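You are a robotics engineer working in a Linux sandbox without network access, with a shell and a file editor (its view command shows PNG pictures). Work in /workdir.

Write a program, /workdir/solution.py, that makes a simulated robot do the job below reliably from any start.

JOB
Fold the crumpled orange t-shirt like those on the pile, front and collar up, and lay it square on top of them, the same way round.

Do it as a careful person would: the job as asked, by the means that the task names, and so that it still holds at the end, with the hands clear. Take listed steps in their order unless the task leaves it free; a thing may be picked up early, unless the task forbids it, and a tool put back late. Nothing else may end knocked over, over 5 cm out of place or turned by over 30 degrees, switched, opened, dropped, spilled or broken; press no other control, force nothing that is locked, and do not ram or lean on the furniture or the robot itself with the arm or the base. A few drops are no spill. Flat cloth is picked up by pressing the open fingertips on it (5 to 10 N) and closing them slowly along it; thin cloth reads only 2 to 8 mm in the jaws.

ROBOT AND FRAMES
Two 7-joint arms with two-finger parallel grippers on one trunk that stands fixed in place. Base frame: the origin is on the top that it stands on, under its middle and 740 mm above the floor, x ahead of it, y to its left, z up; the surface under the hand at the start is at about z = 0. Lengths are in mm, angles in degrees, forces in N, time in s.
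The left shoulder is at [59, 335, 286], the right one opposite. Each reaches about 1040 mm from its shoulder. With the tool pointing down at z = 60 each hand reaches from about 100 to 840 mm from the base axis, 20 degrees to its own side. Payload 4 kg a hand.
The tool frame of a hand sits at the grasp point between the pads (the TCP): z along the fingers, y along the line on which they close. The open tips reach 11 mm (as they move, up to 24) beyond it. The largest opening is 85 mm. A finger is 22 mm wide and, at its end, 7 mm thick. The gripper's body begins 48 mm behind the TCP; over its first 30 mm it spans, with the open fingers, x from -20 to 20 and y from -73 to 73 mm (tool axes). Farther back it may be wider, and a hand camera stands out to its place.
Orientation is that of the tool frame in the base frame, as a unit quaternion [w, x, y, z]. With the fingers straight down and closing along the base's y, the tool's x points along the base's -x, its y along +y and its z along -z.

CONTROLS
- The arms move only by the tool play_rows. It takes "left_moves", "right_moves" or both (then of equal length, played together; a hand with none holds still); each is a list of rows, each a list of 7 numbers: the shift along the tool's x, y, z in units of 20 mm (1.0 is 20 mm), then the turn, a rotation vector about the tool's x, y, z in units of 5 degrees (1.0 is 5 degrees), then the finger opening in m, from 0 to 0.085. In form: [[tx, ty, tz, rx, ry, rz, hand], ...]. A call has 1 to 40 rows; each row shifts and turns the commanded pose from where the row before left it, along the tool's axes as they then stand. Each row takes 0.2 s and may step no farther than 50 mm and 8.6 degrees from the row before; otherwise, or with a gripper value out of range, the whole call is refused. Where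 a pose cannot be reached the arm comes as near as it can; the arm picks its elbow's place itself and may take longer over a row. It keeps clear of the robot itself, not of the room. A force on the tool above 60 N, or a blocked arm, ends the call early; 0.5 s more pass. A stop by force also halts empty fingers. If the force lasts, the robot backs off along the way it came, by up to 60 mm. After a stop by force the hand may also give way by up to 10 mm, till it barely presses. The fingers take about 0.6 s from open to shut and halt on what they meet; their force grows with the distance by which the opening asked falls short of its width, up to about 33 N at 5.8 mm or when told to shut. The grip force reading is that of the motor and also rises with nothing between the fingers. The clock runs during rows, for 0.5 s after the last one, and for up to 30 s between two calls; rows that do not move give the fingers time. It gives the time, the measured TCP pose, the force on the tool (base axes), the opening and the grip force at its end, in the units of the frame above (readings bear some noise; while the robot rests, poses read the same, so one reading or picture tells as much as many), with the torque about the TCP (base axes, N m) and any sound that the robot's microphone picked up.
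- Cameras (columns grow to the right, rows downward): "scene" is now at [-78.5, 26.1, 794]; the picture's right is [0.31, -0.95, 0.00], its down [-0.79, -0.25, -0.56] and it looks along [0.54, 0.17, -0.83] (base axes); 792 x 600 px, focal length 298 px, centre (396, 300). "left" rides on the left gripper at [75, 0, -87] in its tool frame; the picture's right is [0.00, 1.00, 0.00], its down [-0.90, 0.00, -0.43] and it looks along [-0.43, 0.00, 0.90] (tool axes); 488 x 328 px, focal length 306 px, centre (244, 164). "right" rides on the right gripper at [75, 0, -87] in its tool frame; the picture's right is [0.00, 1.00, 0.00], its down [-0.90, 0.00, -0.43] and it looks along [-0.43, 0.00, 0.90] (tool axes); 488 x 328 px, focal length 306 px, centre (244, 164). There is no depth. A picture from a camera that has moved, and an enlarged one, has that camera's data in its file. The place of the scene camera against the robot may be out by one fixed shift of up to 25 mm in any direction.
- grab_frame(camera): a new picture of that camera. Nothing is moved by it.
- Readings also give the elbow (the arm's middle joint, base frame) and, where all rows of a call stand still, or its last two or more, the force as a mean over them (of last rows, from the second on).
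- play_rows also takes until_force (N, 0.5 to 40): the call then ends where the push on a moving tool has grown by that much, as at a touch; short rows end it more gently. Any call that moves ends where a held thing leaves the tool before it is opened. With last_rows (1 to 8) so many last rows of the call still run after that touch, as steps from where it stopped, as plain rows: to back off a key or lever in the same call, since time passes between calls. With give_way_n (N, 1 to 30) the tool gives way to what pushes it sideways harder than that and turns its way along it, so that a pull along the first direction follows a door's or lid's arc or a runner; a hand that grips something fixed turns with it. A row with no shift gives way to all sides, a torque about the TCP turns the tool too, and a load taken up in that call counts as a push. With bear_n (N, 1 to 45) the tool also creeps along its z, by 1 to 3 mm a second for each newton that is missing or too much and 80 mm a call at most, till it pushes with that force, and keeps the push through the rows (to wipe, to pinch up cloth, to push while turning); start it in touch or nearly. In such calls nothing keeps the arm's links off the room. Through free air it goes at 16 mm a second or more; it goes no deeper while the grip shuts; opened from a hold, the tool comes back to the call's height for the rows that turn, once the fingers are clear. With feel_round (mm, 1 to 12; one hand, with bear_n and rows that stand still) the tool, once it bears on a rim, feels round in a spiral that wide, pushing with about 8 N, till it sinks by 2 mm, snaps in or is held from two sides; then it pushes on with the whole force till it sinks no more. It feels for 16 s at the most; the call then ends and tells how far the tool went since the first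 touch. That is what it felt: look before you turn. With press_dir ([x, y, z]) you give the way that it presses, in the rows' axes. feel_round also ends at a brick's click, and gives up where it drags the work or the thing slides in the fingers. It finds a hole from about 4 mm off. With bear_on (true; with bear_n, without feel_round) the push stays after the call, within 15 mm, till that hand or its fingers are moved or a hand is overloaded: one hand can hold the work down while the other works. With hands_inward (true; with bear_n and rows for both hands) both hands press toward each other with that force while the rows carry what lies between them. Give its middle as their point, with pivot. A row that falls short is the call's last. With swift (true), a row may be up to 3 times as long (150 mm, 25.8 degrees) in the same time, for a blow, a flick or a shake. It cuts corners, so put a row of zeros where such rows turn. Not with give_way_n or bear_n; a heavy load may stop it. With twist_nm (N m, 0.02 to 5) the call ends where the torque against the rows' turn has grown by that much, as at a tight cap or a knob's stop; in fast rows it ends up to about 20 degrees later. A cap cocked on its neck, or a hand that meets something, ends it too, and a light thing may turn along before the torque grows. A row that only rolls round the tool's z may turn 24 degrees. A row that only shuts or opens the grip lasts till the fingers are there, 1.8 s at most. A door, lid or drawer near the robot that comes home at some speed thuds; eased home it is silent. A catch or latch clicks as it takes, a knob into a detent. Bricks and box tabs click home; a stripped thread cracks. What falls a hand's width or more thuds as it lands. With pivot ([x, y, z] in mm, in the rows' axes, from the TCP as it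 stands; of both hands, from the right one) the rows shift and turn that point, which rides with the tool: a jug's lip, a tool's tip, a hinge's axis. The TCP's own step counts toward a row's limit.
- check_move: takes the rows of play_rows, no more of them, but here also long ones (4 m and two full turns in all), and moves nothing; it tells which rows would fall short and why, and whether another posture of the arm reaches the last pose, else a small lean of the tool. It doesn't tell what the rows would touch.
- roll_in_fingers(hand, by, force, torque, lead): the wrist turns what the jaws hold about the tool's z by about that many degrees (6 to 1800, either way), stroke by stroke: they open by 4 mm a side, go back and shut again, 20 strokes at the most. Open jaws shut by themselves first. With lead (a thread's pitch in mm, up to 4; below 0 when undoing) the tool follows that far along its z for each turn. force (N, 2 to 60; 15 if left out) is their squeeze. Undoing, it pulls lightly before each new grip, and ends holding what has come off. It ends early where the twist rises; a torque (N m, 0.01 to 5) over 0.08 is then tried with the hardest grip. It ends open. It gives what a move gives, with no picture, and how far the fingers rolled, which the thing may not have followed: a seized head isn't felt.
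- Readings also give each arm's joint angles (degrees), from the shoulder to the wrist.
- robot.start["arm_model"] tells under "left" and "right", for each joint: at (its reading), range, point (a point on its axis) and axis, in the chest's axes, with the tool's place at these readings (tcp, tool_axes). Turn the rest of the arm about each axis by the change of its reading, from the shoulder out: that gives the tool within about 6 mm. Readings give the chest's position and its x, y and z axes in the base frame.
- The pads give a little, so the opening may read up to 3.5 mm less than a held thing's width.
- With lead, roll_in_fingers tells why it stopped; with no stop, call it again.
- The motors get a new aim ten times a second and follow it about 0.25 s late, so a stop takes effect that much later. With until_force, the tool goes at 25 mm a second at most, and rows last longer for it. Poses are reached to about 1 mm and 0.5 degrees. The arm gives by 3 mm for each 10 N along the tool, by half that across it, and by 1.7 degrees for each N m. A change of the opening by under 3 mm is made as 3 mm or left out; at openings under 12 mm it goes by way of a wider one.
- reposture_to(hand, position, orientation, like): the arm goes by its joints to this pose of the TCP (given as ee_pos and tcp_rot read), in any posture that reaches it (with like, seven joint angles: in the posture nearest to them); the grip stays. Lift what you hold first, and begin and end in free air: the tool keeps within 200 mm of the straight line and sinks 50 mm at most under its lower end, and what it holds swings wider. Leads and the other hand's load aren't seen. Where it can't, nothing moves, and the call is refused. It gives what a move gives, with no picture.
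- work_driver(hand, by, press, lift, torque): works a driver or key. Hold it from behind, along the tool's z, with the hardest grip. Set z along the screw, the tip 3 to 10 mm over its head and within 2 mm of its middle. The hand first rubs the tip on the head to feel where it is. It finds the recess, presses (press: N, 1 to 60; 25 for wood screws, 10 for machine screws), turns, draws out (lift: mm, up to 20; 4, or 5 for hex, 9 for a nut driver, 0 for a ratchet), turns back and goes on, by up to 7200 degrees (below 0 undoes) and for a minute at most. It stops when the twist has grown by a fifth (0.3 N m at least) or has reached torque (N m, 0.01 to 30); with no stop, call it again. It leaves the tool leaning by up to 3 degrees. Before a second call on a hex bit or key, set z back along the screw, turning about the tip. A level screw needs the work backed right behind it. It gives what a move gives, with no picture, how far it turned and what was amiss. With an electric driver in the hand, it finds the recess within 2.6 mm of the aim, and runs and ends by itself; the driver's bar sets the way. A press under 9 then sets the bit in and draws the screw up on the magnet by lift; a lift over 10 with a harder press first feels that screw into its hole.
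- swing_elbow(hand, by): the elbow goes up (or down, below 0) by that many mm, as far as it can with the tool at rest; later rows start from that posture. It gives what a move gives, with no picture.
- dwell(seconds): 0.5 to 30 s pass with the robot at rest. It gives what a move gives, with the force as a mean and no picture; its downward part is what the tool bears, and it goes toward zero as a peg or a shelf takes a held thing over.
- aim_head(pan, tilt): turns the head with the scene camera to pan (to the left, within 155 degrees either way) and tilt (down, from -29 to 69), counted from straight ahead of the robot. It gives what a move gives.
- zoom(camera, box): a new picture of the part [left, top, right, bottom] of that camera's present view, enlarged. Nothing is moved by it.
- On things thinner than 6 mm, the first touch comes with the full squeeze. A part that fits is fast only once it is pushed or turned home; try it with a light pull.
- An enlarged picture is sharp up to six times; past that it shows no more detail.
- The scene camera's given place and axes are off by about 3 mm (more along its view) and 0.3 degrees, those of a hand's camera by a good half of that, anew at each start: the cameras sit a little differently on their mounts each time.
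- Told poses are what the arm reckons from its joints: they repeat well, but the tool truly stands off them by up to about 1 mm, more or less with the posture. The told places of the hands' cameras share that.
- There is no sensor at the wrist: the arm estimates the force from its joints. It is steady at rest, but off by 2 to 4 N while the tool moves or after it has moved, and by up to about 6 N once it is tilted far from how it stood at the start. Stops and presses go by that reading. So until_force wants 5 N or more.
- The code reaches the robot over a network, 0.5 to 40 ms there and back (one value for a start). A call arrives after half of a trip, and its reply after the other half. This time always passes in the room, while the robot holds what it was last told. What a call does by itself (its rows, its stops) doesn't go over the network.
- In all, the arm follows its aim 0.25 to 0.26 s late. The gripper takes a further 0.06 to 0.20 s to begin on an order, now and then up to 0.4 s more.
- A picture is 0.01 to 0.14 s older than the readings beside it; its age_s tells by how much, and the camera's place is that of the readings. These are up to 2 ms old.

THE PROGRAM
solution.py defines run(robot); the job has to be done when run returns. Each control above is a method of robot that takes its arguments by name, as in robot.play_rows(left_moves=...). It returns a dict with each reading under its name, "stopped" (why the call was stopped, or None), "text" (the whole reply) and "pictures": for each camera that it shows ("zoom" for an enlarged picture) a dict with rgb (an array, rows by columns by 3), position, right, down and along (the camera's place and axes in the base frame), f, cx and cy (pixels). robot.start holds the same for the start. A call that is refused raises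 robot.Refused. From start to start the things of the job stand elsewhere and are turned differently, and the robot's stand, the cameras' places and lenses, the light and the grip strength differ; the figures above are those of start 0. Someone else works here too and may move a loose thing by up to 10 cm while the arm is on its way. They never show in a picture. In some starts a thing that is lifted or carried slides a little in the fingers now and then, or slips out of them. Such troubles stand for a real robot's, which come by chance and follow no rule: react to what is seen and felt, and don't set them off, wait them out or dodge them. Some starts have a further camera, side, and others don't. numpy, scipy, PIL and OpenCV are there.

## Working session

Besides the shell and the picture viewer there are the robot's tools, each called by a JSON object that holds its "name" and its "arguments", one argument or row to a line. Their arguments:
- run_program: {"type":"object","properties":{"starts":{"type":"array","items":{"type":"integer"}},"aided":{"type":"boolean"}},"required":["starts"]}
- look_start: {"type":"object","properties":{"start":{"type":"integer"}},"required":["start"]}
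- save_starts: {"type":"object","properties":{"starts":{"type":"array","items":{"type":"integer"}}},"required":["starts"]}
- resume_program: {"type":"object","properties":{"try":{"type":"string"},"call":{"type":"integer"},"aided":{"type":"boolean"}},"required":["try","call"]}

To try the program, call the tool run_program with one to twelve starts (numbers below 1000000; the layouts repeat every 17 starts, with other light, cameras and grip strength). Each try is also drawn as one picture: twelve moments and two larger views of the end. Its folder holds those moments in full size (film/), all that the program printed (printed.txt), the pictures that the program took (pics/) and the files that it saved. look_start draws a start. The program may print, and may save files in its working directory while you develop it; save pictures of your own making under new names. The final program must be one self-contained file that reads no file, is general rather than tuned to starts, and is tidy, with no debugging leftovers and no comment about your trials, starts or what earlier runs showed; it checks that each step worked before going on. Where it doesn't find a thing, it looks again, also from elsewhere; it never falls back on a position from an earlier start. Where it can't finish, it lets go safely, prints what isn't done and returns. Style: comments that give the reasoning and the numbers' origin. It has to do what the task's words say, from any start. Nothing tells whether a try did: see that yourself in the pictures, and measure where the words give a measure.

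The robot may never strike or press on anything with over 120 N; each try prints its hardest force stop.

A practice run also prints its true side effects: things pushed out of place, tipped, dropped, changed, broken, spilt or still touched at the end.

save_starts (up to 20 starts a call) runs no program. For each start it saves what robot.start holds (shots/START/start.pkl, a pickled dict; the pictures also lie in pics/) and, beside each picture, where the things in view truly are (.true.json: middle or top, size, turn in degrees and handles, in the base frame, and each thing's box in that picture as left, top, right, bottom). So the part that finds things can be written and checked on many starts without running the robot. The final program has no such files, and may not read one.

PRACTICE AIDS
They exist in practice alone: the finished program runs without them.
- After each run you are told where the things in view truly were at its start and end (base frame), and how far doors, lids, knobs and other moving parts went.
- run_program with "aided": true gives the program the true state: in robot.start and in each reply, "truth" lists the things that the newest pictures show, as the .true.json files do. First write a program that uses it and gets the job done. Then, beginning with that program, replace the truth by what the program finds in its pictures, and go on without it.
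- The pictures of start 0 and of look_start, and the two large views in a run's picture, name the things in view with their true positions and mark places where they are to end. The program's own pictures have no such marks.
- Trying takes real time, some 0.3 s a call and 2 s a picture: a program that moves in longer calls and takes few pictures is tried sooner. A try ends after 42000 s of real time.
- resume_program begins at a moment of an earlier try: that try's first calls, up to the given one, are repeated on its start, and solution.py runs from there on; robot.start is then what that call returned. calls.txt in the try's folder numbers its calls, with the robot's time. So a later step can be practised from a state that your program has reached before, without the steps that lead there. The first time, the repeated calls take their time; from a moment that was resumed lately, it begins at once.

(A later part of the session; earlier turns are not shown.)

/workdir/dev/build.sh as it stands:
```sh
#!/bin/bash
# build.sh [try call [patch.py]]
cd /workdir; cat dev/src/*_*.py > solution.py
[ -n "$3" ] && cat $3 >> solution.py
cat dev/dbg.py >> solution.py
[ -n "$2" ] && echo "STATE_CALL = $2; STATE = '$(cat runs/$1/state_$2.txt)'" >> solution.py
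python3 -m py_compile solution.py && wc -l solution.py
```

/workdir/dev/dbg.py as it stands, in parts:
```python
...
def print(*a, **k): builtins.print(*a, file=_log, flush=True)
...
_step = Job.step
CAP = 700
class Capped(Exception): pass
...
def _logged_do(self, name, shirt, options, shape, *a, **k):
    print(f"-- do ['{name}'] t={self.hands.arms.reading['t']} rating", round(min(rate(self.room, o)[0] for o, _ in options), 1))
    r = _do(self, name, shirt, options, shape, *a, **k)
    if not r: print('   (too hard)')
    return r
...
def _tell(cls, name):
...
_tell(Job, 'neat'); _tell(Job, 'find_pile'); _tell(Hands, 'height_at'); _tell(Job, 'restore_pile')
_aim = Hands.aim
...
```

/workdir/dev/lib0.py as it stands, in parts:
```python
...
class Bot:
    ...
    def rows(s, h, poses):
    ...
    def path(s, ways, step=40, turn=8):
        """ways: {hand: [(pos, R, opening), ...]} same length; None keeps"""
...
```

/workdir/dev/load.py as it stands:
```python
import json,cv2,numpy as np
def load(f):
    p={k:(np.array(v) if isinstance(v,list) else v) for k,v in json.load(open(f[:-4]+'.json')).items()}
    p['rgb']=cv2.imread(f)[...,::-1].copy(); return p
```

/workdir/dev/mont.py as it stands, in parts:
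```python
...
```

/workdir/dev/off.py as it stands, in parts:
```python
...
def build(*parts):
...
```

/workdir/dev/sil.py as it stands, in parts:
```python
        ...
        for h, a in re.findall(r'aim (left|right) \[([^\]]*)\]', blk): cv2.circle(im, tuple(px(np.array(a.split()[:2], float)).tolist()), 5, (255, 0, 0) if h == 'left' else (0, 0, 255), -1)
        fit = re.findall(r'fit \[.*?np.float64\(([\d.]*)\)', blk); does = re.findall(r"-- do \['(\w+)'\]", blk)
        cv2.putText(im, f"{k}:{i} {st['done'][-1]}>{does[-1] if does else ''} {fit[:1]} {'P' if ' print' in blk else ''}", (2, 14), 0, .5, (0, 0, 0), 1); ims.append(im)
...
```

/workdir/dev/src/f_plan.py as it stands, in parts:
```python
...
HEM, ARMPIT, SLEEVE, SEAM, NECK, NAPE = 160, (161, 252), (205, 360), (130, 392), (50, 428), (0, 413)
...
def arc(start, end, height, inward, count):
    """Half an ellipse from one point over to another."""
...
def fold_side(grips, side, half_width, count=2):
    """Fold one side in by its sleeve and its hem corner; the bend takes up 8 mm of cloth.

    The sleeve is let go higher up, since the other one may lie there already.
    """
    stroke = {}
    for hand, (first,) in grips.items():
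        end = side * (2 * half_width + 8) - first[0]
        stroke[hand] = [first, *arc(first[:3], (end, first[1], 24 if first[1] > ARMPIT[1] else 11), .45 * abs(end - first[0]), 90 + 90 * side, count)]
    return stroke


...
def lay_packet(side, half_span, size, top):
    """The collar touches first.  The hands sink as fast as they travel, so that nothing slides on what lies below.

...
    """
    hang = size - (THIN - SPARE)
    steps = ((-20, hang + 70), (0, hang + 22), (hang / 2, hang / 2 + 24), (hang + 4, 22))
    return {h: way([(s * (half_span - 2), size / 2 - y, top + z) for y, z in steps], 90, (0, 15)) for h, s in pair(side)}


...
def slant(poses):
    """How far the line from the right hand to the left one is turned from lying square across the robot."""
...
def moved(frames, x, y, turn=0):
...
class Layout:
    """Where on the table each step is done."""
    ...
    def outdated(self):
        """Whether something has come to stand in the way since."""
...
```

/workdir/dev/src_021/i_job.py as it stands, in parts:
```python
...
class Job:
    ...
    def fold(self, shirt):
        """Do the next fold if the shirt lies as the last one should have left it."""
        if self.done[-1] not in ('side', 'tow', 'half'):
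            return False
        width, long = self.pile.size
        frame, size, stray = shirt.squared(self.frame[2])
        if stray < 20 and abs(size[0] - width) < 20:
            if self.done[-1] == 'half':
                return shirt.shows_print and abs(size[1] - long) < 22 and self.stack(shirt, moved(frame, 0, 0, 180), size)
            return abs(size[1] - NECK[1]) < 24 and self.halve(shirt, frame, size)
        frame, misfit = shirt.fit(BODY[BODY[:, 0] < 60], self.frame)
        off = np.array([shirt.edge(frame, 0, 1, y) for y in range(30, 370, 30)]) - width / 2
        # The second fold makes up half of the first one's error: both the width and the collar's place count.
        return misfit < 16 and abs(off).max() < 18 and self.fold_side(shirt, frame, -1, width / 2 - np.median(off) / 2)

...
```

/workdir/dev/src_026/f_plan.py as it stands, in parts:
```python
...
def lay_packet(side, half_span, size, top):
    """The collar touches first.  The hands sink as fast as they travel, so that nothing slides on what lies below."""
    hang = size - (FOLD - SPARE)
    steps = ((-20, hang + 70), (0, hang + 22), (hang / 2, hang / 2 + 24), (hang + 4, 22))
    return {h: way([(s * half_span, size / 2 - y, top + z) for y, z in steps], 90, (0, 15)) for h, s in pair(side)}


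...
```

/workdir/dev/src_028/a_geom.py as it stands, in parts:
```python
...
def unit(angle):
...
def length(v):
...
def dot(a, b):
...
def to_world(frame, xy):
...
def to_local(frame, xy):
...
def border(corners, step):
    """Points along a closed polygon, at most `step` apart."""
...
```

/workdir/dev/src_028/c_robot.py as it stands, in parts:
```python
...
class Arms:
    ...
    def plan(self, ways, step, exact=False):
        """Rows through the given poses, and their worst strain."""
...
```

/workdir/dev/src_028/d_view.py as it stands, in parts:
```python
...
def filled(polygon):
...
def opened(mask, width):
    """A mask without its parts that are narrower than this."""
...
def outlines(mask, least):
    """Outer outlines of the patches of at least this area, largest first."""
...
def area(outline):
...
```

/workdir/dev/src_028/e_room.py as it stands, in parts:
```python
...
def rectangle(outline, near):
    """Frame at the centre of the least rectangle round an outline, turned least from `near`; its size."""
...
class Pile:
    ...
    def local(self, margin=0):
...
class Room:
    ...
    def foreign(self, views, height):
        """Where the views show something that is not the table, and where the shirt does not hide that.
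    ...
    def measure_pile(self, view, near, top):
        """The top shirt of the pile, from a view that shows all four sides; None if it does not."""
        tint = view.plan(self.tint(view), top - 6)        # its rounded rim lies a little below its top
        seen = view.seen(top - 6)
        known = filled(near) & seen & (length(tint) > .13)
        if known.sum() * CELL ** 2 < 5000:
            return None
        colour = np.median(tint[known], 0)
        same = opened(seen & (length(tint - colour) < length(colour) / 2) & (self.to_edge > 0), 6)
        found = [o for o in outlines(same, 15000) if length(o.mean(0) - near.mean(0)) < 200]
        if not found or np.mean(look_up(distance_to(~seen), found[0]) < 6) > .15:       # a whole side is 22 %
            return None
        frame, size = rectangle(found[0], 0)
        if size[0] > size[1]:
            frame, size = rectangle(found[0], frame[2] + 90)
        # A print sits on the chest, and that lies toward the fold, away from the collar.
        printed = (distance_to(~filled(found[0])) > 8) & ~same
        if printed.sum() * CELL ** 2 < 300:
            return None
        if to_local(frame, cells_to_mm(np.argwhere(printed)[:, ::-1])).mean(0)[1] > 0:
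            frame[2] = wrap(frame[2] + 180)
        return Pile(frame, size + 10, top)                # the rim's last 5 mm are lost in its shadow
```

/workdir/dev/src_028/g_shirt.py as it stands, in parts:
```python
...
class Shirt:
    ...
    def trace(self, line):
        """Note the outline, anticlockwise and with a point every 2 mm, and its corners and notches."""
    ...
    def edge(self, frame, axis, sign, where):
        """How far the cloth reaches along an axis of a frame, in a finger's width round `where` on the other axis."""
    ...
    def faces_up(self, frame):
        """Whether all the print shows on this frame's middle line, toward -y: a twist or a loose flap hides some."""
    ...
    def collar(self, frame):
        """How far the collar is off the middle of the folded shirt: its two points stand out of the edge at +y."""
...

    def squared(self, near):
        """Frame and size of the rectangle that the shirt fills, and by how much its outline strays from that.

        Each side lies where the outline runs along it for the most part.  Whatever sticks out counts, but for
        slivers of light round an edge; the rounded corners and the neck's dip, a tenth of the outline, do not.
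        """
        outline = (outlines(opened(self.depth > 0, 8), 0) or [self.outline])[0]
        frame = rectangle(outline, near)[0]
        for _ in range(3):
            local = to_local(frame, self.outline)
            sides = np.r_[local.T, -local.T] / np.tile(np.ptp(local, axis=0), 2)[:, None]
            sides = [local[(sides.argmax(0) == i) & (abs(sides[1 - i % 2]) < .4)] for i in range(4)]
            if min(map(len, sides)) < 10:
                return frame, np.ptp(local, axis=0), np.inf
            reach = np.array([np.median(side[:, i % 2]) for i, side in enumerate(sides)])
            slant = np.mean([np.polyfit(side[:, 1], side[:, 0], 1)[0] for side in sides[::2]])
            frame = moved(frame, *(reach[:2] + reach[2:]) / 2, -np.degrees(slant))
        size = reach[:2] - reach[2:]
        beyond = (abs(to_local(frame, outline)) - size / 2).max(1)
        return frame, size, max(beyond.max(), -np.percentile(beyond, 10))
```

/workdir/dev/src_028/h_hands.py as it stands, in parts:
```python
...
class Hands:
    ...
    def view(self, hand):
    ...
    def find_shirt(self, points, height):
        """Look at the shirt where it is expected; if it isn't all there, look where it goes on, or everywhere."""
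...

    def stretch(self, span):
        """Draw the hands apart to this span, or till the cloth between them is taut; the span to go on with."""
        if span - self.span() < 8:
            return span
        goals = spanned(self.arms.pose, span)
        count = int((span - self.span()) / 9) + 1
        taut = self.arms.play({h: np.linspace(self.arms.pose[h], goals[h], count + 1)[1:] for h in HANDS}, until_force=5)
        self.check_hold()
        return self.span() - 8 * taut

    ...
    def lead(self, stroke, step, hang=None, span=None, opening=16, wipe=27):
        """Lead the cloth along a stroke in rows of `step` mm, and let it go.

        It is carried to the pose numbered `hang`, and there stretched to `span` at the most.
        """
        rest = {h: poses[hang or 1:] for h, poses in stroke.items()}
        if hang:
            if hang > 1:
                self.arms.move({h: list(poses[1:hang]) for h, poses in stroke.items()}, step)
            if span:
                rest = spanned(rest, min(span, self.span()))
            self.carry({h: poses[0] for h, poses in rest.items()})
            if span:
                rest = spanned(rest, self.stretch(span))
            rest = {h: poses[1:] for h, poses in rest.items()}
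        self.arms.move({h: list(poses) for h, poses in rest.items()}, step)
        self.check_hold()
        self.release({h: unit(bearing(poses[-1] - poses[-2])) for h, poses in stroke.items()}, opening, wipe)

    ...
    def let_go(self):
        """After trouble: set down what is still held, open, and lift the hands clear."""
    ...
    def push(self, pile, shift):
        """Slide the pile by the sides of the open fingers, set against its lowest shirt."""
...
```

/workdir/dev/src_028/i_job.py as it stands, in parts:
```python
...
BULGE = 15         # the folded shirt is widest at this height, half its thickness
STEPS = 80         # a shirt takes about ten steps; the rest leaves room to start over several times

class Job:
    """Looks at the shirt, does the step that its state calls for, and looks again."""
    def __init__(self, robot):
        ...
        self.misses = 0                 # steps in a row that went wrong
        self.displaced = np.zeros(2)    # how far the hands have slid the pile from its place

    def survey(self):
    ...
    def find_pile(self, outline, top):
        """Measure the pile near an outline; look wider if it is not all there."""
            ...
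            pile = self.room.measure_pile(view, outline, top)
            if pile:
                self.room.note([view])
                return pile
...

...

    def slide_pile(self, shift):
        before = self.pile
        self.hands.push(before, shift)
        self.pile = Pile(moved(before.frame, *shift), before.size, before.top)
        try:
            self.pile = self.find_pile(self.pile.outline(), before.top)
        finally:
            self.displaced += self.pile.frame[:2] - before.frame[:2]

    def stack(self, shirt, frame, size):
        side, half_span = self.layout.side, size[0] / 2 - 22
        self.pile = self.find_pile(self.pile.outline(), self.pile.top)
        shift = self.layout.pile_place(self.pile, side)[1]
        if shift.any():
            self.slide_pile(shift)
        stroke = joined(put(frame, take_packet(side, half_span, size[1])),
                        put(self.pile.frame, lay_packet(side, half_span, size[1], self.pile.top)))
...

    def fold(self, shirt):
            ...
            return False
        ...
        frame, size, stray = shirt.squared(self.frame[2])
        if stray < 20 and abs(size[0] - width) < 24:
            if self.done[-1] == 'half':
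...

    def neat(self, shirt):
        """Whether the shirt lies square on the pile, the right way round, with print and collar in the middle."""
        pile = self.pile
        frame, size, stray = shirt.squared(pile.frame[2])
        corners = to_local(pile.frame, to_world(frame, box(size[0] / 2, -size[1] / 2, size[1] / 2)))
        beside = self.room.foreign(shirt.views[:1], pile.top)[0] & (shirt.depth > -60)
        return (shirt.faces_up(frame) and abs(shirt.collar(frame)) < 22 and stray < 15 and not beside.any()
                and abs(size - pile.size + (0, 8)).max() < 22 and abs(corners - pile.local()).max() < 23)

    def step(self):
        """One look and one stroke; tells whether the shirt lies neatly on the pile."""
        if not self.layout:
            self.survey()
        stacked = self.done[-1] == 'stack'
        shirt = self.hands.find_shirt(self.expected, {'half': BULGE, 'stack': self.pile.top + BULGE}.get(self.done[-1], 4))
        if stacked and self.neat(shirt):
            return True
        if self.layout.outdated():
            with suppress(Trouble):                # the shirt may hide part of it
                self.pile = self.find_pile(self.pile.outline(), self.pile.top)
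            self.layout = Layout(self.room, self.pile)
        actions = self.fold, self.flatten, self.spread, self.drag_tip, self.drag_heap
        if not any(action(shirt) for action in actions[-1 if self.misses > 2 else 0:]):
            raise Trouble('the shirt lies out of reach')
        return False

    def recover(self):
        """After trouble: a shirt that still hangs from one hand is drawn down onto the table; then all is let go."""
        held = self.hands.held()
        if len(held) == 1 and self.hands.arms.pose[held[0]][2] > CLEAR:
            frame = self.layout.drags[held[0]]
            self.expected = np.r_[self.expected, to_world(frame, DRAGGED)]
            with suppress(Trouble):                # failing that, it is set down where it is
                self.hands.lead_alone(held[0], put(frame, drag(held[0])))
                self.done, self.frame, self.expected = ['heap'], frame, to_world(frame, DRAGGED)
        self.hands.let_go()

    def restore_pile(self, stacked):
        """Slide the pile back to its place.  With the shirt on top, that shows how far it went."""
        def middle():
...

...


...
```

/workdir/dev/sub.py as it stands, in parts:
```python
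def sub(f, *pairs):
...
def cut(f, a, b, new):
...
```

```bash
cd /workdir/dev; grep -hE "find_pile" ../runs/028_start*/log.txt ../runs/027_start*/log.txt | sed "s/array//g; s/np.float64//" | cut -c1-110 | awk '{$1=$1};1' | cut -d' ' -f2-12 | paste - - ; cat > bbox.py <<'EOF'
"""bbox.py runs: bounding box of the stacked shirt against the true pile"""
from off import *
import zlib, base64, pickle
S, g = build('[a-i]'); np.set_printoptions(precision=0, suppress=True, linewidth=200); rows = []
for run in sys.argv[1].split():
  for d in sorted(glob.glob(f'/workdir/runs/{run}_start*')):
    log = open(d + '/log.txt').read(); ns = sorted(int(re.findall(r'shirt_(\d+)', f)[0]) for f in glob.glob(d + '/shirt_*.txt'))
    for blk in log.split('== step after call ')[1:]:
        if 'neat' not in blk or "'stack']" not in blk.split('\n')[0]: continue
        c0 = int(blk.split()[0]); later = [n for n in ns if n > c0]; P = pickle.loads(zlib.decompress(base64.b64decode(open(f'{d}/state_{c0}.txt').read())))['pile']
        sh = object.__new__(S.Shirt); sh.trace(S.border(np.loadtxt(f'{d}/shirt_{later[0]}.txt').reshape(-1, 2), 2)); o = S.outlines(S.opened(sh.depth > 0, 8), 0)[0]
        loc = S.to_local(P['frame'], o); fr, size, stray = sh.squared(P['frame'][2]); rs = S.rectangle(o, P['frame'][2])[1]; m = re.findall(r'corners (\[.*\])', blk)
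        c = np.ptp(S.to_local(fr, np.array(eval(m[0]))[:, :2]), axis=0) if m else ''
        e = np.r_[-loc.min(0), loc.max(0)] - (94.5, 114.5) * 2; rows.append([*size, *rs, *e])
        print(d[-12:], 'median', size, 'least rect', rs, 'true corners', c, 'edges -x -y +x +y', e, 'fill', round(S.area(o) / rs.prod(), 2), 'stray', round(stray), re.findall(r'neat (\w+)', blk)[0], re.findall(r'top (\d+)', blk)[:1])
print(np.mean(rows, 0), np.std(rows, 0))
EOF
python3 bbox.py "027 028"
```

```text
{'frame': ([ 129., -557., -90.]), 'size': ([188., 224.]), 'top': (41.48920252142737), 'body':	{'frame': ([ 127., -558., -87.]), 'size': ([193., 228.]), 'top': (41.48920252142737), 'body':
{'frame': ([ 284., -522., -74.]), 'size': ([191., 225.]), 'top': (41.48920252142737), 'body':	{'frame': ([ 80., -503., -90.]), 'size': ([192., 230.]), 'top': (41.47862368217111), 'body':
{'frame': ([ 80., -504., -88.]), 'size': ([189., 227.]), 'top': (41.47862368217111), 'body':	{'frame': ([ 278., -476., -77.]), 'size': ([188., 227.]), 'top': (41.47862368217111), 'body':
{'frame': ([ 282., -489., -73.]), 'size': ([222., 243.]), 'top': (41.47862368217111), 'body':	{'frame': ([ 127., -553., -89.]), 'size': ([189., 225.]), 'top': (40.09039317579987), 'body':
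{'frame': ([ 133., -552., -90.]), 'size': ([190., 228.]), 'top': (40.09039317579987), 'body':	{'frame': ([ 250., -537., -79.]), 'size': ([193., 225.]), 'top': (40.09039317579987), 'body':
{'frame': ([ 129., -553., -90.]), 'size': ([188., 228.]), 'top': (39.78920252142737), 'body':	{'frame': ([ 82., -503., -90.]), 'size': ([192., 226.]), 'top': (41.95169261536247), 'body':
{'frame': ([ 83., -501., -90.]), 'size': ([188., 228.]), 'top': (41.95169261536247), 'body':	{'frame': ([ 280., -491., -80.]), 'size': ([188., 226.]), 'top': (41.95169261536247), 'body':
{'frame': ([ 123., -557., -89.]), 'size': ([189., 223.]), 'top': (40.797563093434), 'body':	{'frame': ([ 131., -551., -90.]), 'size': ([188., 228.]), 'top': (40.797563093434), 'body':
{'frame': ([ 245., -546., -81.]), 'size': ([191., 224.]), 'top': (40.797563093434), 'body':	{'frame': ([654., 482., 47.]), 'size': ([190., 229.]), 'top': (38.00047999472005), 'body': ([183
{'frame': ([655., 482., 47.]), 'size': ([191., 229.]), 'top': (38.00047999472005), 'body': ([184	{'frame': ([657., 480., 47.]), 'size': ([189., 225.]), 'top': (41.60047999088016), 'body': ([182
{'frame': ([659., 482., 47.]), 'size': ([190., 227.]), 'top': (41.60047999088016), 'body': ([183	{'frame': ([654., 482., 47.]), 'size': ([192., 228.]), 'top': (40.4004799932801), 'body': ([185.
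{'frame': ([654., 482., 47.]), 'size': ([191., 229.]), 'top': (40.4004799932801), 'body': ([184.	{'frame': ([620., 447., 47.]), 'size': ([190., 229.]), 'top': (37.69999999999999), 'body': ([183
{'frame': ([621., 448., 48.]), 'size': ([189., 228.]), 'top': (37.69999999999999), 'body': ([182	{'frame': ([ 78., -504., -87.]), 'size': ([191., 232.]), 'top': (36.86617567033783), 'body':
{'frame': ([ 78., -500., -90.]), 'size': ([194., 230.]), 'top': (36.86617567033783), 'body':	{'frame': ([ 276., -493., -81.]), 'size': ([188., 229.]), 'top': (36.86617567033783), 'body':
{'frame': ([ 125., -557., -89.]), 'size': ([190., 226.]), 'top': (40.16823691706742), 'body':	{'frame': ([ 128., -554., -88.]), 'size': ([193., 230.]), 'top': (40.16823691706742), 'body':
{'frame': ([ 281., -528., -76.]), 'size': ([193., 227.]), 'top': (40.16823691706742), 'body':	{'frame': ([656., 480., 47.]), 'size': ([189., 226.]), 'top': (41.30038399654403), 'body': ([182
{'frame': ([658., 483., 48.]), 'size': ([190., 229.]), 'top': (41.30038399654403), 'body': ([183	{'frame': ([656., 485., 47.]), 'size': ([190., 227.]), 'top': (40.800047999952), 'body': ([183.,
{'frame': ([654., 485., 47.]), 'size': ([189., 228.]), 'top': (40.800047999952), 'body': ([182.,	{'frame': ([653., 484., 47.]), 'size': ([192., 230.]), 'top': (39.10009599980799), 'body': ([185
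{'frame': ([652., 483., 47.]), 'size': ([192., 230.]), 'top': (39.10009599980799), 'body': ([185	{'frame': ([658., 484., 47.]), 'size': ([190., 226.]), 'top': (38.300431996112025), 'body': ([18
{'frame': ([656., 484., 48.]), 'size': ([189., 228.]), 'top': (38.300431996112025), 'body': ([18	{'frame': ([651., 482., 47.]), 'size': ([189., 227.]), 'top': (41.000479990880166), 'body': ([18
{'frame': ([653., 482., 47.]), 'size': ([190., 228.]), 'top': (41.000479990880166), 'body': ([18	{'frame': ([656., 484., 47.]), 'size': ([192., 230.]), 'top': (39.10086398444828), 'body': ([185
{'frame': ([656., 485., 48.]), 'size': ([192., 229.]), 'top': (39.10086398444828), 'body': ([185	{'frame': ([658., 481., 47.]), 'size': ([191., 228.]), 'top': (37.1), 'body': ([184.,
{'frame': ([655., 484., 47.]), 'size': ([189., 228.]), 'top': (40.5006239862723), 'body': ([182.	{'frame': ([655., 484., 47.]), 'size': ([190., 229.]), 'top': (40.5006239862723), 'body': ([183.
{'frame': ([617., 446., 47.]), 'size': ([189., 226.]), 'top': (41.30119997000075), 'body': ([182	{'frame': ([620., 445., 47.]), 'size': ([188., 228.]), 'top': (41.30119997000075), 'body': ([181
{'frame': ([ 81., -500., -90.]), 'size': ([194., 228.]), 'top': (39.238977265655244), 'body':	{'frame': ([ 79., -505., -90.]), 'size': ([192., 228.]), 'top': (39.238977265655244), 'body':
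{'frame': ([ 391., -430., -55.]), 'size': ([191., 226.]), 'top': (39.238977265655244), 'body':	{'frame': ([ 406., -446., -54.]), 'size': ([228., 238.]), 'top': (39.238977265655244), 'body':
{'frame': ([ 129., -557., -88.]), 'size': ([189., 226.]), 'top': (39.489151025528166), 'body':	{'frame': ([ 126., -556., -88.]), 'size': ([191., 227.]), 'top': (39.489151025528166), 'body':
{'frame': ([ 287., -520., -72.]), 'size': ([193., 227.]), 'top': (39.489151025528166), 'body':	{'frame': ([ 127., -555., -90.]), 'size': ([188., 224.]), 'top': (40.77048045390887), 'body':
{'frame': ([ 128., -554., -90.]), 'size': ([190., 230.]), 'top': (40.77048045390887), 'body':	{'frame': ([ 286., -529., -75.]), 'size': ([191., 225.]), 'top': (40.77048045390887), 'body':
/027_start35 median [189. 203.] least rect [200. 220.] true corners [180. 217.] edges -x -y +x +y [12. -3.  2. -8.] fill 0.86 stray 14 False ['87']
/027_start37 median [186. 207.] least rect [199. 218.] true corners [191. 205.] edges -x -y +x +y [  5. -11.   6.   1.] fill 0.87 stray 8 True ['83']
/027_start39 median [192. 219.] least rect [204. 234.] true corners [202. 208.] edges -x -y +x +y [8. 1. 7. 5.] fill 0.85 stray 10 True ['83']
/027_start40 median [187. 215.] least rect [195. 229.] true corners [190. 211.] edges -x -y +x +y [ 3. -1.  2.  3.] fill 0.89 stray 10 True ['79']
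/027_start41 median [189. 213.] least rect [210. 223.] true corners [212. 188.] edges -x -y +x +y [18.  3.  2. -5.] fill 0.84 stray 11 True ['83']
/027_start42 median [181. 216.] least rect [195. 223.] true corners [196. 202.] edges -x -y +x +y [-1.  2.  8. -6.] fill 0.88 stray 9 True ['84']
/027_start46 median [192. 207.] least rect [205. 223.] true corners [200. 198.] edges -x -y +x +y [19. -3. -2. -0.] fill 0.86 stray 9 True ['82']
/027_start48 median [184. 208.] least rect [195. 222.] true corners [189. 199.] edges -x -y +x +y [  9. -10.  -2.   2.] fill 0.88 stray 9 True ['83']
/027_start62 median [189. 212.] least rect [204. 222.] true corners [196. 205.] edges -x -y +x +y [12. -6.  3. -1.] fill 0.87 stray 10 True ['77']
/027_start87 median [187. 209.] least rect [198. 226.] true corners [188. 230.] edges -x -y +x +y [ 5.  2.  4. -5.] fill 0.85 stray 13 True ['83']
028_start104 median [187. 212.] least rect [206. 221.] true corners [203. 190.] edges -x -y +x +y [16. -1. -0. -5.] fill 0.85 stray 10 True ['79']
028_start111 median [188. 213.] least rect [204. 224.] true corners [204. 211.] edges -x -y +x +y [ 3. -1. 12.  1.] fill 0.87 stray 12 False ['79']
028_start113 median [195. 208.] least rect [216. 221.] true corners [205. 204.] edges -x -y +x +y [23.  4.  5. -5.] fill 0.83 stray 13 True ['78']
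028_start128 median [191. 208.] least rect [208. 220.] true corners [199. 203.] edges -x -y +x +y [20. -3. -0. -2.] fill 0.87 stray 11 True ['84']
028_start130 median [185. 215.] least rect [201. 230.] true corners [192. 216.] edges -x -y +x +y [ 7. 10.  5. -1.] fill 0.86 stray 12 False ['78']
/028_start47 median [187. 213.] least rect [205. 227.] true corners [180. 223.] edges -x -y +x +y [21. -2. -3. -1.] fill 0.85 stray 13 False ['79']
/028_start49 median [187. 211.] least rect [203. 226.] true corners [172. 210.] edges -x -y +x +y [ 15.  10.   0. -10.] fill 0.84 stray 10 False ['73']
/028_start50 median [204. 227.] least rect [221. 246.] true corners [199. 229.] edges -x -y +x +y [22.  5.  9. 13.] fill 0.84 stray 11 False ['78']
/028_start65 median [204. 213.] least rect [218. 229.] true corners [214. 210.] edges -x -y +x +y [28.  7.  2. -2.] fill 0.86 stray 10 False ['79']
/028_start96 median [208. 224.] least rect [225. 234.] true corners [242. 215.] edges -x -y +x +y [ 7. -2. 24. 16.] fill 0.85 stray 9 True ['77']
[191. 213. 205. 226.  13.   0.   4.  -1.] [7. 6. 8. 6. 8. 6. 6. 6.]
```

```bash
cd /workdir/dev; cat > /tmp/ed.py <<'EOF'
import sys; sys.path.insert(0, '/workdir/dev')
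from sub import *
sub('src/f_plan.py', """    \"\"\"Fold one side in by its sleeve and its hem corner; the bend takes up 8 mm of cloth.

    The sleeve is let go higher up, since the other one may lie there already.
""", """    \"\"\"Fold one side in by its sleeve and its hem corner.

    At the sleeve the bend takes up 8 mm of cloth; the open hem springs back by as much.
    The sleeve is let go higher up, since the other one may lie there already.
""", """        end = side * (2 * half_width + 8) - first[0]
        stroke[hand] = [first, *arc(first[:3], (end, first[1], 24 if first[1] > ARMPIT[1] else 11), .45 * abs(end - first[0]), 90 + 90 * side, count)]
""", """        bend, z = (8, 24) if first[1] > ARMPIT[1] else (0, 11)
        end = side * (2 * half_width + bend) - first[0]
        stroke[hand] = [first, *arc(first[:3], (end, first[1], z), .45 * abs(end - first[0]), 90 + 90 * side, count)]
""", """ so that nothing slides on what lies below.

    They come 4 mm closer than they took hold: drawn taut, the fold would widen and stand up as a ridge.
    \"\"\"""", """ so that nothing slides on what lies below.\"\"\"""", "(s * (half_span - 2), size", "(s * half_span, size")
sub('src/h_hands.py', """            rest = {h: poses[1:] for h, poses in rest.items()}
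""", """            rest = {h: poses[1:].copy() for h, poses in rest.items()}
            if len(rest) == 2:
                for hand, poses in rest.items():
                    poses[:-1, 2] -= self.hitch(hand)
""", """    def stretch(self, span):""", """    def hitch(self, hand):
        \"\"\"How much a hand raises its side of the cloth by leaning along it: that hangs from the finger's upper corner.\"\"\"
        poses = self.arms.pose
        return 11 * abs(np.sin(np.radians(dot(poses[hand][4:6], unit(slant(poses) + 90)))))

    def stretch(self, span):""")
sub('src/e_room.py', "known = filled(near) & seen & (length(tint) > .13)", "known = filled(near) & seen & (length(tint) > .13) & (view.plan(view.shirt(), top - 6) < .5)")
sub('src/i_job.py', "STEPS = 80 ", "STEPS = 110",
"""        self.displaced = np.zeros(2)    # how far the hands have slid the pile from its place
""", """        self.home = None                # the pile's place, if the hands have slid it from there
""", """            if pile:
                self.room.note""", """            if pile and (not self.pile or abs(pile.size - self.pile.size).max() < 15):
                self.room.note""",
"if stray < 20 and abs(size[0] - width) < 24:", "if stray < 20 and abs(size[0] - width) < 20:")
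cut('src/i_job.py', "    def slide_pile(self, shift):", "    def stack(self", """    def slide_pile(self, shift):
        pile = self.pile
        self.home = pile.frame[:2] if self.home is None else self.home
        self.hands.push(pile, shift)
        pile.frame = moved(pile.frame, *shift)
        self.pile = self.find_pile(pile.outline(), pile.top)

    def way_home(self):
        \"\"\"The slide along one of its axes that takes the pile back to its place; none if it is within 36 mm of that.

        It stops 15 mm short, or the shirt on top might come to rest against what stood close by.
        \"\"\"
        back = np.zeros(2) if self.home is None else to_local(self.pile.frame, self.home)
        return (back - 15 * np.sign(back)) * (abs(back) == abs(back).max()) * (length(back) > 36)

""")
cut('src/i_job.py', "    def neat(self, shirt):", "        actions = self.fold,", """    def neat(self, shirt):
        \"\"\"Whether the shirt lies square on the pile, the right way round, with print and collar in the middle.

        The job allows 25 mm in size and at the edges; 3 of these are kept back for the error of measuring.
        \"\"\"
        pile = self.pile
        frame, size, stray = shirt.squared(pile.frame[2])
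        outline = to_local(pile.frame, shirt.core())
        errors = (*(outline.max(0) - pile.size / 2), *(outline.min(0) + pile.size / 2), shirt.collar(frame),
                  *(rectangle(outline, 0)[1] - pile.size), *(size + (0, POINTS) - pile.size))
        beside = self.room.foreign(shirt.views[:1], pile.top)[0] & (shirt.depth > -60)
        return (shirt.faces_up(frame) and np.abs(errors).max() < 22 and stray < 15
                and abs(frame[2] - pile.frame[2]) < 7 and not beside.any())

    def step(self):
        \"\"\"One look and one stroke; tells whether the job is done.\"\"\"
        if not self.layout:
            self.survey()
        last, pile = self.done[-1], self.pile
        on_pile = last in ('stack', 'slide')
        shirt = self.hands.find_shirt(self.expected, pile.top + BULGE if on_pile else BULGE if last == 'half' else 4)
        if on_pile:
            frame, _, stray = shirt.squared(pile.frame[2])
            if last == 'slide':                    # the shirt hides the pile, but shows how far that went
                pile.frame = pile.frame + frame - self.frame
            self.frame = frame
            if self.neat(shirt) if last == 'stack' else shirt.shows_print and stray < 25:
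                back = self.way_home()
                if back.any():
                    self.done[-1], self.expected = 'slide', to_world(moved(pile.frame, *back), pile.local(60))
                    self.hands.push(pile, back)
                return not back.any()
            self.done = ['drop']
        if self.layout.outdated() and not on_pile:
            with suppress(Trouble):                # the shirt may hide part of it
                self.pile = self.find_pile(pile.outline(), pile.top)
            self.layout = Layout(self.room, self.pile)
""")
cut('src/i_job.py', "    def restore_pile(self, stacked):", None, """    def give_up(self):
        if self.done[-1] != 'slide':
            print('Not done: the shirt does not lie folded and square on the pile.')
            try:
                if self.way_home().any():
                    self.slide_pile(self.way_home())
            except Trouble as trouble:
                print('While sliding the pile back:', trouble)
                self.hands.let_go()
        if self.way_home().any():
            print('Not done: the pile is not back in its place.')


def run(robot):
    job = Job(robot)
    for _ in range(STEPS):
        try:
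            if job.step():
                return
            job.misses = 0
        except Trouble as trouble:
            print('Trying again:', trouble)
            job.misses += 1
            job.recover()
        if job.misses > 8:
            break
    job.give_up()
""")
sub('src/g_shirt.py', """    def squared(self, near):""", """    def core(self):
        \"\"\"The outline without the slivers of light that show round an edge.\"\"\"
        return (outlines(opened(self.depth > 0, 8), 0) or [self.outline])[0]

    def squared(self, near):""", """Whatever sticks out counts, but for
        slivers of light round an edge; the rounded corners""", """Whatever sticks out counts;
        the rounded corners""", """        outline = (outlines(opened(self.depth > 0, 8), 0) or [self.outline])[0]
        frame =""", """        outline = self.core()
        frame =""", "DISC = ", "POINTS = 8         # how far the collar's points stand out of a folded shirt\nDISC = ")
sub('dbg.py', "; _tell(Job, 'restore_pile')", "; _tell(Job, 'way_home')", "CAP = 700", "CAP = 520")
EOF
python3 /tmp/ed.py && ./build.sh; awk '/neat False/,0' ../runs/028_start111/log.txt | grep -E "layout|thing |do \[" | head -8 | cut -c1-300;  awk '/neat False/,0' ../runs/028_start130/log.txt | grep -E "layout|thing |do \[" | head -8 | cut -c1-300
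```

```text
1856 solution.py
layout {'shift': array([0., 0.]), 'side': -1, 'flat': array([329., 145., 176.]), 'drags': {'left': array([455., 159., 164.]), 'right': array([ 455., -310.,    6.])}, 'spread': array([350., 110., 156.]), 'spread_side': 1, 'planned_cramp': np.float64(6.8811434531456985)}
-- do ['heap'] t=380.4 rating 0.4
-- do ['tip'] t=433.6 rating 0.4
-- do ['spread'] t=459.5 rating 3.3
REFUSED reposture_to right it found no way there; nothing moved
-- do ['spread'] t=491.6 rating 7.3
REFUSED reposture_to right it found no way there; nothing moved
-- do ['hem'] t=527.6 rating 3.6
-- do ['heap'] t=398.4 rating 0.1
-- do ['tip'] t=437.5 rating 0.1
-- do ['spread'] t=465.2 rating 2.1
-- do ['spread'] t=498.3 rating 2.7
-- do ['hem'] t=534.4 rating 94.3
-- do ['hem'] t=534.4 rating 1.4
-- do ['hem'] t=563.5 rating 2.7
-- do ['spread'] t=602.2 rating 1.6
```

```bash
cd /workdir/dev; python3 - <<'EOF'
import sys; sys.path.insert(0, '/workdir/dev')
from sub import *
sub('src/i_job.py', """            self.done = ['drop']
        if self.layout.outdated() and not on_pile:""", """        if self.layout.outdated():""")
sub('dbg.py', "CAP = 520", "CAP = 640; ONCE = True", """    print(f"-- do ['{name}']""", """    if ONCE and name == 'heap' and self.done[-1] in ('stack', 'slide'): raise Capped
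    print(f"-- do ['{name}']""")
EOF
./build.sh; timeout 560 bash t8all.sh | grep -E "^##|^stack|^push|^end|Not|Trying|Error|^half"
```

```text
1856 solution.py
## 0
half True rating 7.7 plans [2.2, 2.5] t 269.5 -> 285.7 cpu 0.4  wall 198(lead) arm 71(pinch) lim 3(releaser4) err 0 repost 1
stack True rating 5.4 plans [36.2, 1.4, 0.3, 0.2, 1.1] t 293.9 -> 317.9 cpu 0.7  wall 192(lead) arm 74(pinch) lim 10(pinchl4) err 0 repost 1
end 325.5 30.051642388 [655. 484.  46.]  wall 194(look_at) arm 120(look_at) lim 32(look_atl4) err 0 repost 1
## 2
half True rating 1.1 plans [1.8, 0.0] t 239.3 -> 251.5 cpu 0.4  wall 92(approach) arm 42(approach) lim 16(releasel4) err 0 repost 0
push [  0. 160.] [2.2, 0.2, 0.1] 273.8  wall 49(look_at) arm 51(look_at) lim 12(pushr4) err 0 repost 2
stack True rating 1.4 plans [0.3, 0.2, 0.0, 1.6] t 275.7 -> 303.0 cpu 0.7  wall 64(lead) arm 33(release) lim 17(releaser4) err 0 repost 2
push [  -0. -151.] [0.0, 0.0] 324.0  wall 119(approach) arm 78(look_at) lim 18(pushr4) err 0 repost 3
end 326.1 34.899149406 [ 138. -555.  -89.]  wall 258(look_at) arm 154(look_at) lim 18(look_atr6) err 0 repost 0
## 9
half True rating 1.1 plans [7.7, 7.7, 7.7, 10.7, 7.7, 12.6, 7.7, 7.7, 7.7, 0.2] t 274.3 -> 291.2 cpu 0.7  wall 121(release) arm 17(approach) lim 8(releasel4) err 0 repost 1
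push [  0. 200.] [0.1, 0.5, 0.1] 314.8  wall 85(look_at) arm 46(look_at) lim 10(pushr4) err 0 repost 2
stack True rating 2.2 plans [0.4, 0.2, 0.0, 1.3] t 317.1 -> 342.9 cpu 0.5  wall 46(lead) arm 25(release) lim 14(leadl4) err 0 repost 2
push [   0. -190.] [-3.2, 0.0] 361.7  wall 78(push) arm 76(look_at) lim 11(pushr4) err 0 repost 2
end 374.9 35.043368693 [  89. -505.  -89.]  wall 84(look_at) arm 205(look_at) lim 13(look_atr6) err 0 repost 1
## 14
half True rating 7.7 plans [3.7, 2.5] t 211.8 -> 229.9 cpu 0.4  wall 189(approach) arm 72(pinch) lim 1(releaser4) err 0 repost 1
stack True rating 5.3 plans [31.8, 1.3, 0.4, 0.2, 2.5] t 245.7 -> 271.4 cpu 0.5  wall 193(approach) arm 75(pinch) lim 8(pinchl4) err 0 repost 1
end 280.5 26.173946884 [619. 448.  46.]  wall 200(look_at) arm 124(look_at) lim 11(look_atl6) err 0 repost 2
```

```bash
cd /workdir/dev; ls; cp -r src src_031; wc -l src/*; cat build.sh; cat dbg.py; cat sum2.sh
```

```text
aims.py
bbox.py
build.sh
dbg.py
drift.py
e1.py
e10.py
e11.py
e12.py
e13.py
e2.py
e3.py
e4.py
e5.py
e6.py
e7.py
e8.py
e9.py
fake.py
feet.py
folds.py
gaps.py
k1.py
k2.py
k3.py
keep
kin.py
last.sh
lays.py
lib0.py
lib1.py
lib2.py
load.py
log.txt
m.png
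m0.png
m1.png
m2.png
masks.py
meas.py
mont.py
neck.py
o.png
o0.txt
o2.txt
off.py
ortho.py
pick.py
pinches.py
s1.py
shear.py
show.sh
sil.py
src
src_019
src_021
src_022
src_023
src_024
src_025
src_026
src_027
src_028
steps.py
stereo.py
strips.py
sub.py
sum.sh
sum2.sh
t1.py
t10.py
t11.py
t12.py
t13.py
t14.py
t15.py
t16.py
t17.py
t18.py
t19.py
t2.py
t3.py
t4.py
t5.py
t6.py
t7.py
t8.py
t8all.sh
t9.py
top.py
why.py
z2.py
zooms.py
   99 src/a_geom.py
  194 src/b_arm.py
  142 src/c_robot.py
  146 src/d_view.py
  142 src/e_room.py
  315 src/f_plan.py
  160 src/g_shirt.py
  303 src/h_hands.py
  261 src/i_job.py
 1762 total
#!/bin/bash
# build.sh [try call [patch.py]]
cd /workdir; cat dev/src/*_*.py > solution.py
[ -n "$3" ] && cat $3 >> solution.py
cat dev/dbg.py >> solution.py
[ -n "$2" ] && echo "STATE_CALL = $2; STATE = '$(cat runs/$1/state_$2.txt)'" >> solution.py
python3 -m py_compile solution.py && wc -l solution.py

# ---- dev only
import builtins, time, pickle, zlib, base64, inspect
_log = open('log.txt', 'w'); _t0 = time.time(); _c = [time.process_time(), 0]
def print(*a, **k): builtins.print(*a, file=_log, flush=True)
np.set_printoptions(precision=0, suppress=True, linewidth=200)
class Spy:
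    def __init__(s, r): s.r = r; s.start = r.start; s.Refused = r.Refused; s.last = {}
    def __getattr__(s, n):
        def f(**k):
            cpu = time.process_time() - _c[0]
            try: r = getattr(s.r, n)(**k); _c[1] += 1
            except s.Refused as e: _c[1] += 1; print('REFUSED', n, k.get('hand'), str(e)[:300]); raise
            if n in ('grab_frame', 'zoom'):
                T = r.get('truth', []) or []
                t = [t for t in T if t['name'] == 'small t-shirt']
                print(f"#{_c[1]} pic {k['camera']} cpu{cpu:.1f}", *([] if not t else ['own', np.array(t[0]['own_corners'], int).tolist(), 'neck', t[0]['neck'], 'open', t[0]['lies_open'], 'top', t[0]['top_z'], 'corners', np.array(t[0]['corners'], int).tolist()]))
                for t in T:
                    key = t['name'] + str(t['centre'][2] > 20)
                    if t['name'] != 'small t-shirt' and (key not in s.last or length(np.subtract(s.last[key], t['centre'])) > 2):
                        s.last[key] = t['centre']; print('   thing', {a: b for a, b in t.items() if a != 'box'})
            elif 't' in r:
                rows = len(k.get('left_moves') or k.get('right_moves') or [])
                who = [x.function for x in inspect.stack(0)[1:6] if x.function not in ('play', 'move', 'travel', '<lambda>')][0]
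                print(f"#{_c[1]} [{time.time()-_t0:.0f}s t={r['t']} cpu{cpu:.1f}] {who}{rows} {(r['stopped'] or '')[:120]}", ' | '.join(
                    f"{[round(x) for x in r[h+'_ee_pos']]} F{[round(x) for x in r[h+'_contact_force']]} o{r[h+'_opening']} g{round(r[h+'_finger_force'])} q{[round(x) for x in r.get(h+'_joint angles',[])]}" for h in HANDS).replace(', ', ','))
            _c[0] = time.process_time()
            return r
        return f
def _dump(job):
    R = job.room
    d = dict(job={k: v for k, v in vars(job).items() if k not in ('hands', 'room', 'pile', 'layout')}, pile=vars(job.pile), pose=job.hands.arms.pose,
             layout={k: v for k, v in vars(job.layout).items() if k not in ('room', 'pile')}, room={k: getattr(R, k) for k in ('corners', 'walls', 'things', 'blind')})
    open(f'state_{_c[1]}.txt', 'w').write(base64.b64encode(zlib.compress(pickle.dumps(d))).decode())
def _restore(job, text):
    d = pickle.loads(zlib.decompress(base64.b64decode(text))); vars(job).update(d['job'])
    R = job.room = job.hands.room = object.__new__(Room); vars(R).update(d['room']); R.top = filled(R.corners); R.to_edge = distance_to(~R.top) - distance_to(R.top)
    R.outlines = [cv2.convexHull(o.astype(np.float32))[:, 0].astype(float) for o in outlines(R.things, 2500)]
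    R.to_things = distance_to(np.any([R.blind] + [filled(o) for o in R.outlines], 0)); job.hands.arms.walls = R.walls
    d['pile'].pop('body', 0); job.pile = Pile(**d['pile']); L = job.layout = object.__new__(Layout); vars(L).update(d['layout'], room=R, pile=job.pile)
_step = Job.step
CAP = 640; ONCE = True
class Capped(Exception): pass
def _logged_step(job):
    if job.hands.arms.reading['t'] - _T0[0] > CAP: raise Capped
    if not job.layout: job.survey()
    _dump(job); print(f'== step after call {_c[1]}', 'things', [(o.mean(0), round(area(o) / 100)) for o in job.room.outlines], job.done[-3:]); return _step(job)
Job.step = _logged_step
_survey = Job.survey; _T0 = [0]
def _logged_survey(job):
    if 'STATE' in globals(): _c[1] = STATE_CALL; _T0[0] = job.hands.arms.reading['t']; return _restore(job, STATE)
    _survey(job); print('pile', vars(job.pile))
Job.survey = _logged_survey
_layout = Layout.__init__
def _logged_layout(L, *a):
    _layout(L, *a); print('layout', {k: v for k, v in vars(L).items() if k not in ('room', 'pile')})
Layout.__init__ = _logged_layout
_do = Job.do
def _logged_do(self, name, shirt, options, shape, *a, **k):
    if ONCE and name == 'heap' and self.done[-1] in ('stack', 'slide'): raise Capped
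    print(f"-- do ['{name}'] t={self.hands.arms.reading['t']} rating", round(min(rate(self.room, o)[0] for o, _ in options), 1))
    r = _do(self, name, shirt, options, shape, *a, **k)
    if not r: print('   (too hard)')
    return r
Job.do = _logged_do
def _tell(cls, name):
    f = getattr(cls, name)
    def g(self, *a, **k):
        r = f(self, *a, **k); print('  ', name, vars(r) if isinstance(r, Pile) else np.round(r, 1) if isinstance(r, float) else [np.round(x) for x in r] if isinstance(r, tuple) else r, *(['print'] if getattr(self, 'shows_print', 0) else [])); return r
    g.__wrapped__ = f; setattr(cls, name, g)
for _n in ('hem', 'fit', 'squared', 'faces_up', 'askew', 'droops', 'collar'): _tell(Shirt, _n)
_tell(Job, 'neat'); _tell(Job, 'find_pile'); _tell(Hands, 'height_at'); _tell(Job, 'way_home')
_aim = Hands.aim
def _logged_aim(self, hand, grip, shirt):
    g = _aim(self, hand, grip, shirt); print('   aim', hand, g, 'moved', round(dot(g[:2] - grip[:2], inward_of(grip)[0]))); return g
Hands.aim = _logged_aim
_find = Hands.find_shirt
def _logged_find(self, points, height):
    n = _c[1]; s = _find(self, points, height)
    open(f'shirt_{_c[1]}.txt', 'w').write(' '.join(f'{x:.0f}' for x in s.outline[::2].ravel()))
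    if height > 10:
        fr = s.squared.__wrapped__(s, 0)[0]; print('   print area', len(s.print) * 4, 'at', to_local(fr, s.print).mean(0) if len(s.print) else '', 'views', len(s.views))
        for h in HANDS:
            v = self.view(h); sl = (at(s.outline, height) - v.eye) @ v.axes.T; uv = v.centre + v.focal * sl[:, :2] / sl[:, 2:]
            b = np.clip(np.r_[uv.min(0) - 25, uv.max(0) + 25], 0, (488, 328, 488, 328))
            if b[2] - b[0] > 40 and b[3] - b[1] > 40: self.robot.zoom(camera=h, box=[int(x) for x in b])
    return s
Hands.find_shirt = _logged_find
_run = run
def run(robot):
    try: _run(Spy(robot))
    except Capped: print('capped')
    except Exception:
        import traceback; print(traceback.format_exc()); raise
#!/bin/bash
# one line per try: the steps done
for d in /workdir/runs/$1_start*; do echo -n "${d##*/}: "; grep -E "^-- do|too hard|Trying|Not done|capped|neat|Traceback|While|while" $d/log.txt | sed -E "s/^-- do \['([a-z]*)'\] t=([0-9]*).* rating ([0-9.]*)/\1(\3)/; s/ *\(too hard\)/X/; s/Trying again: (.{0,40}).*/[\1]/; s/^ *//" | tr '\n' ' '; echo; done
```

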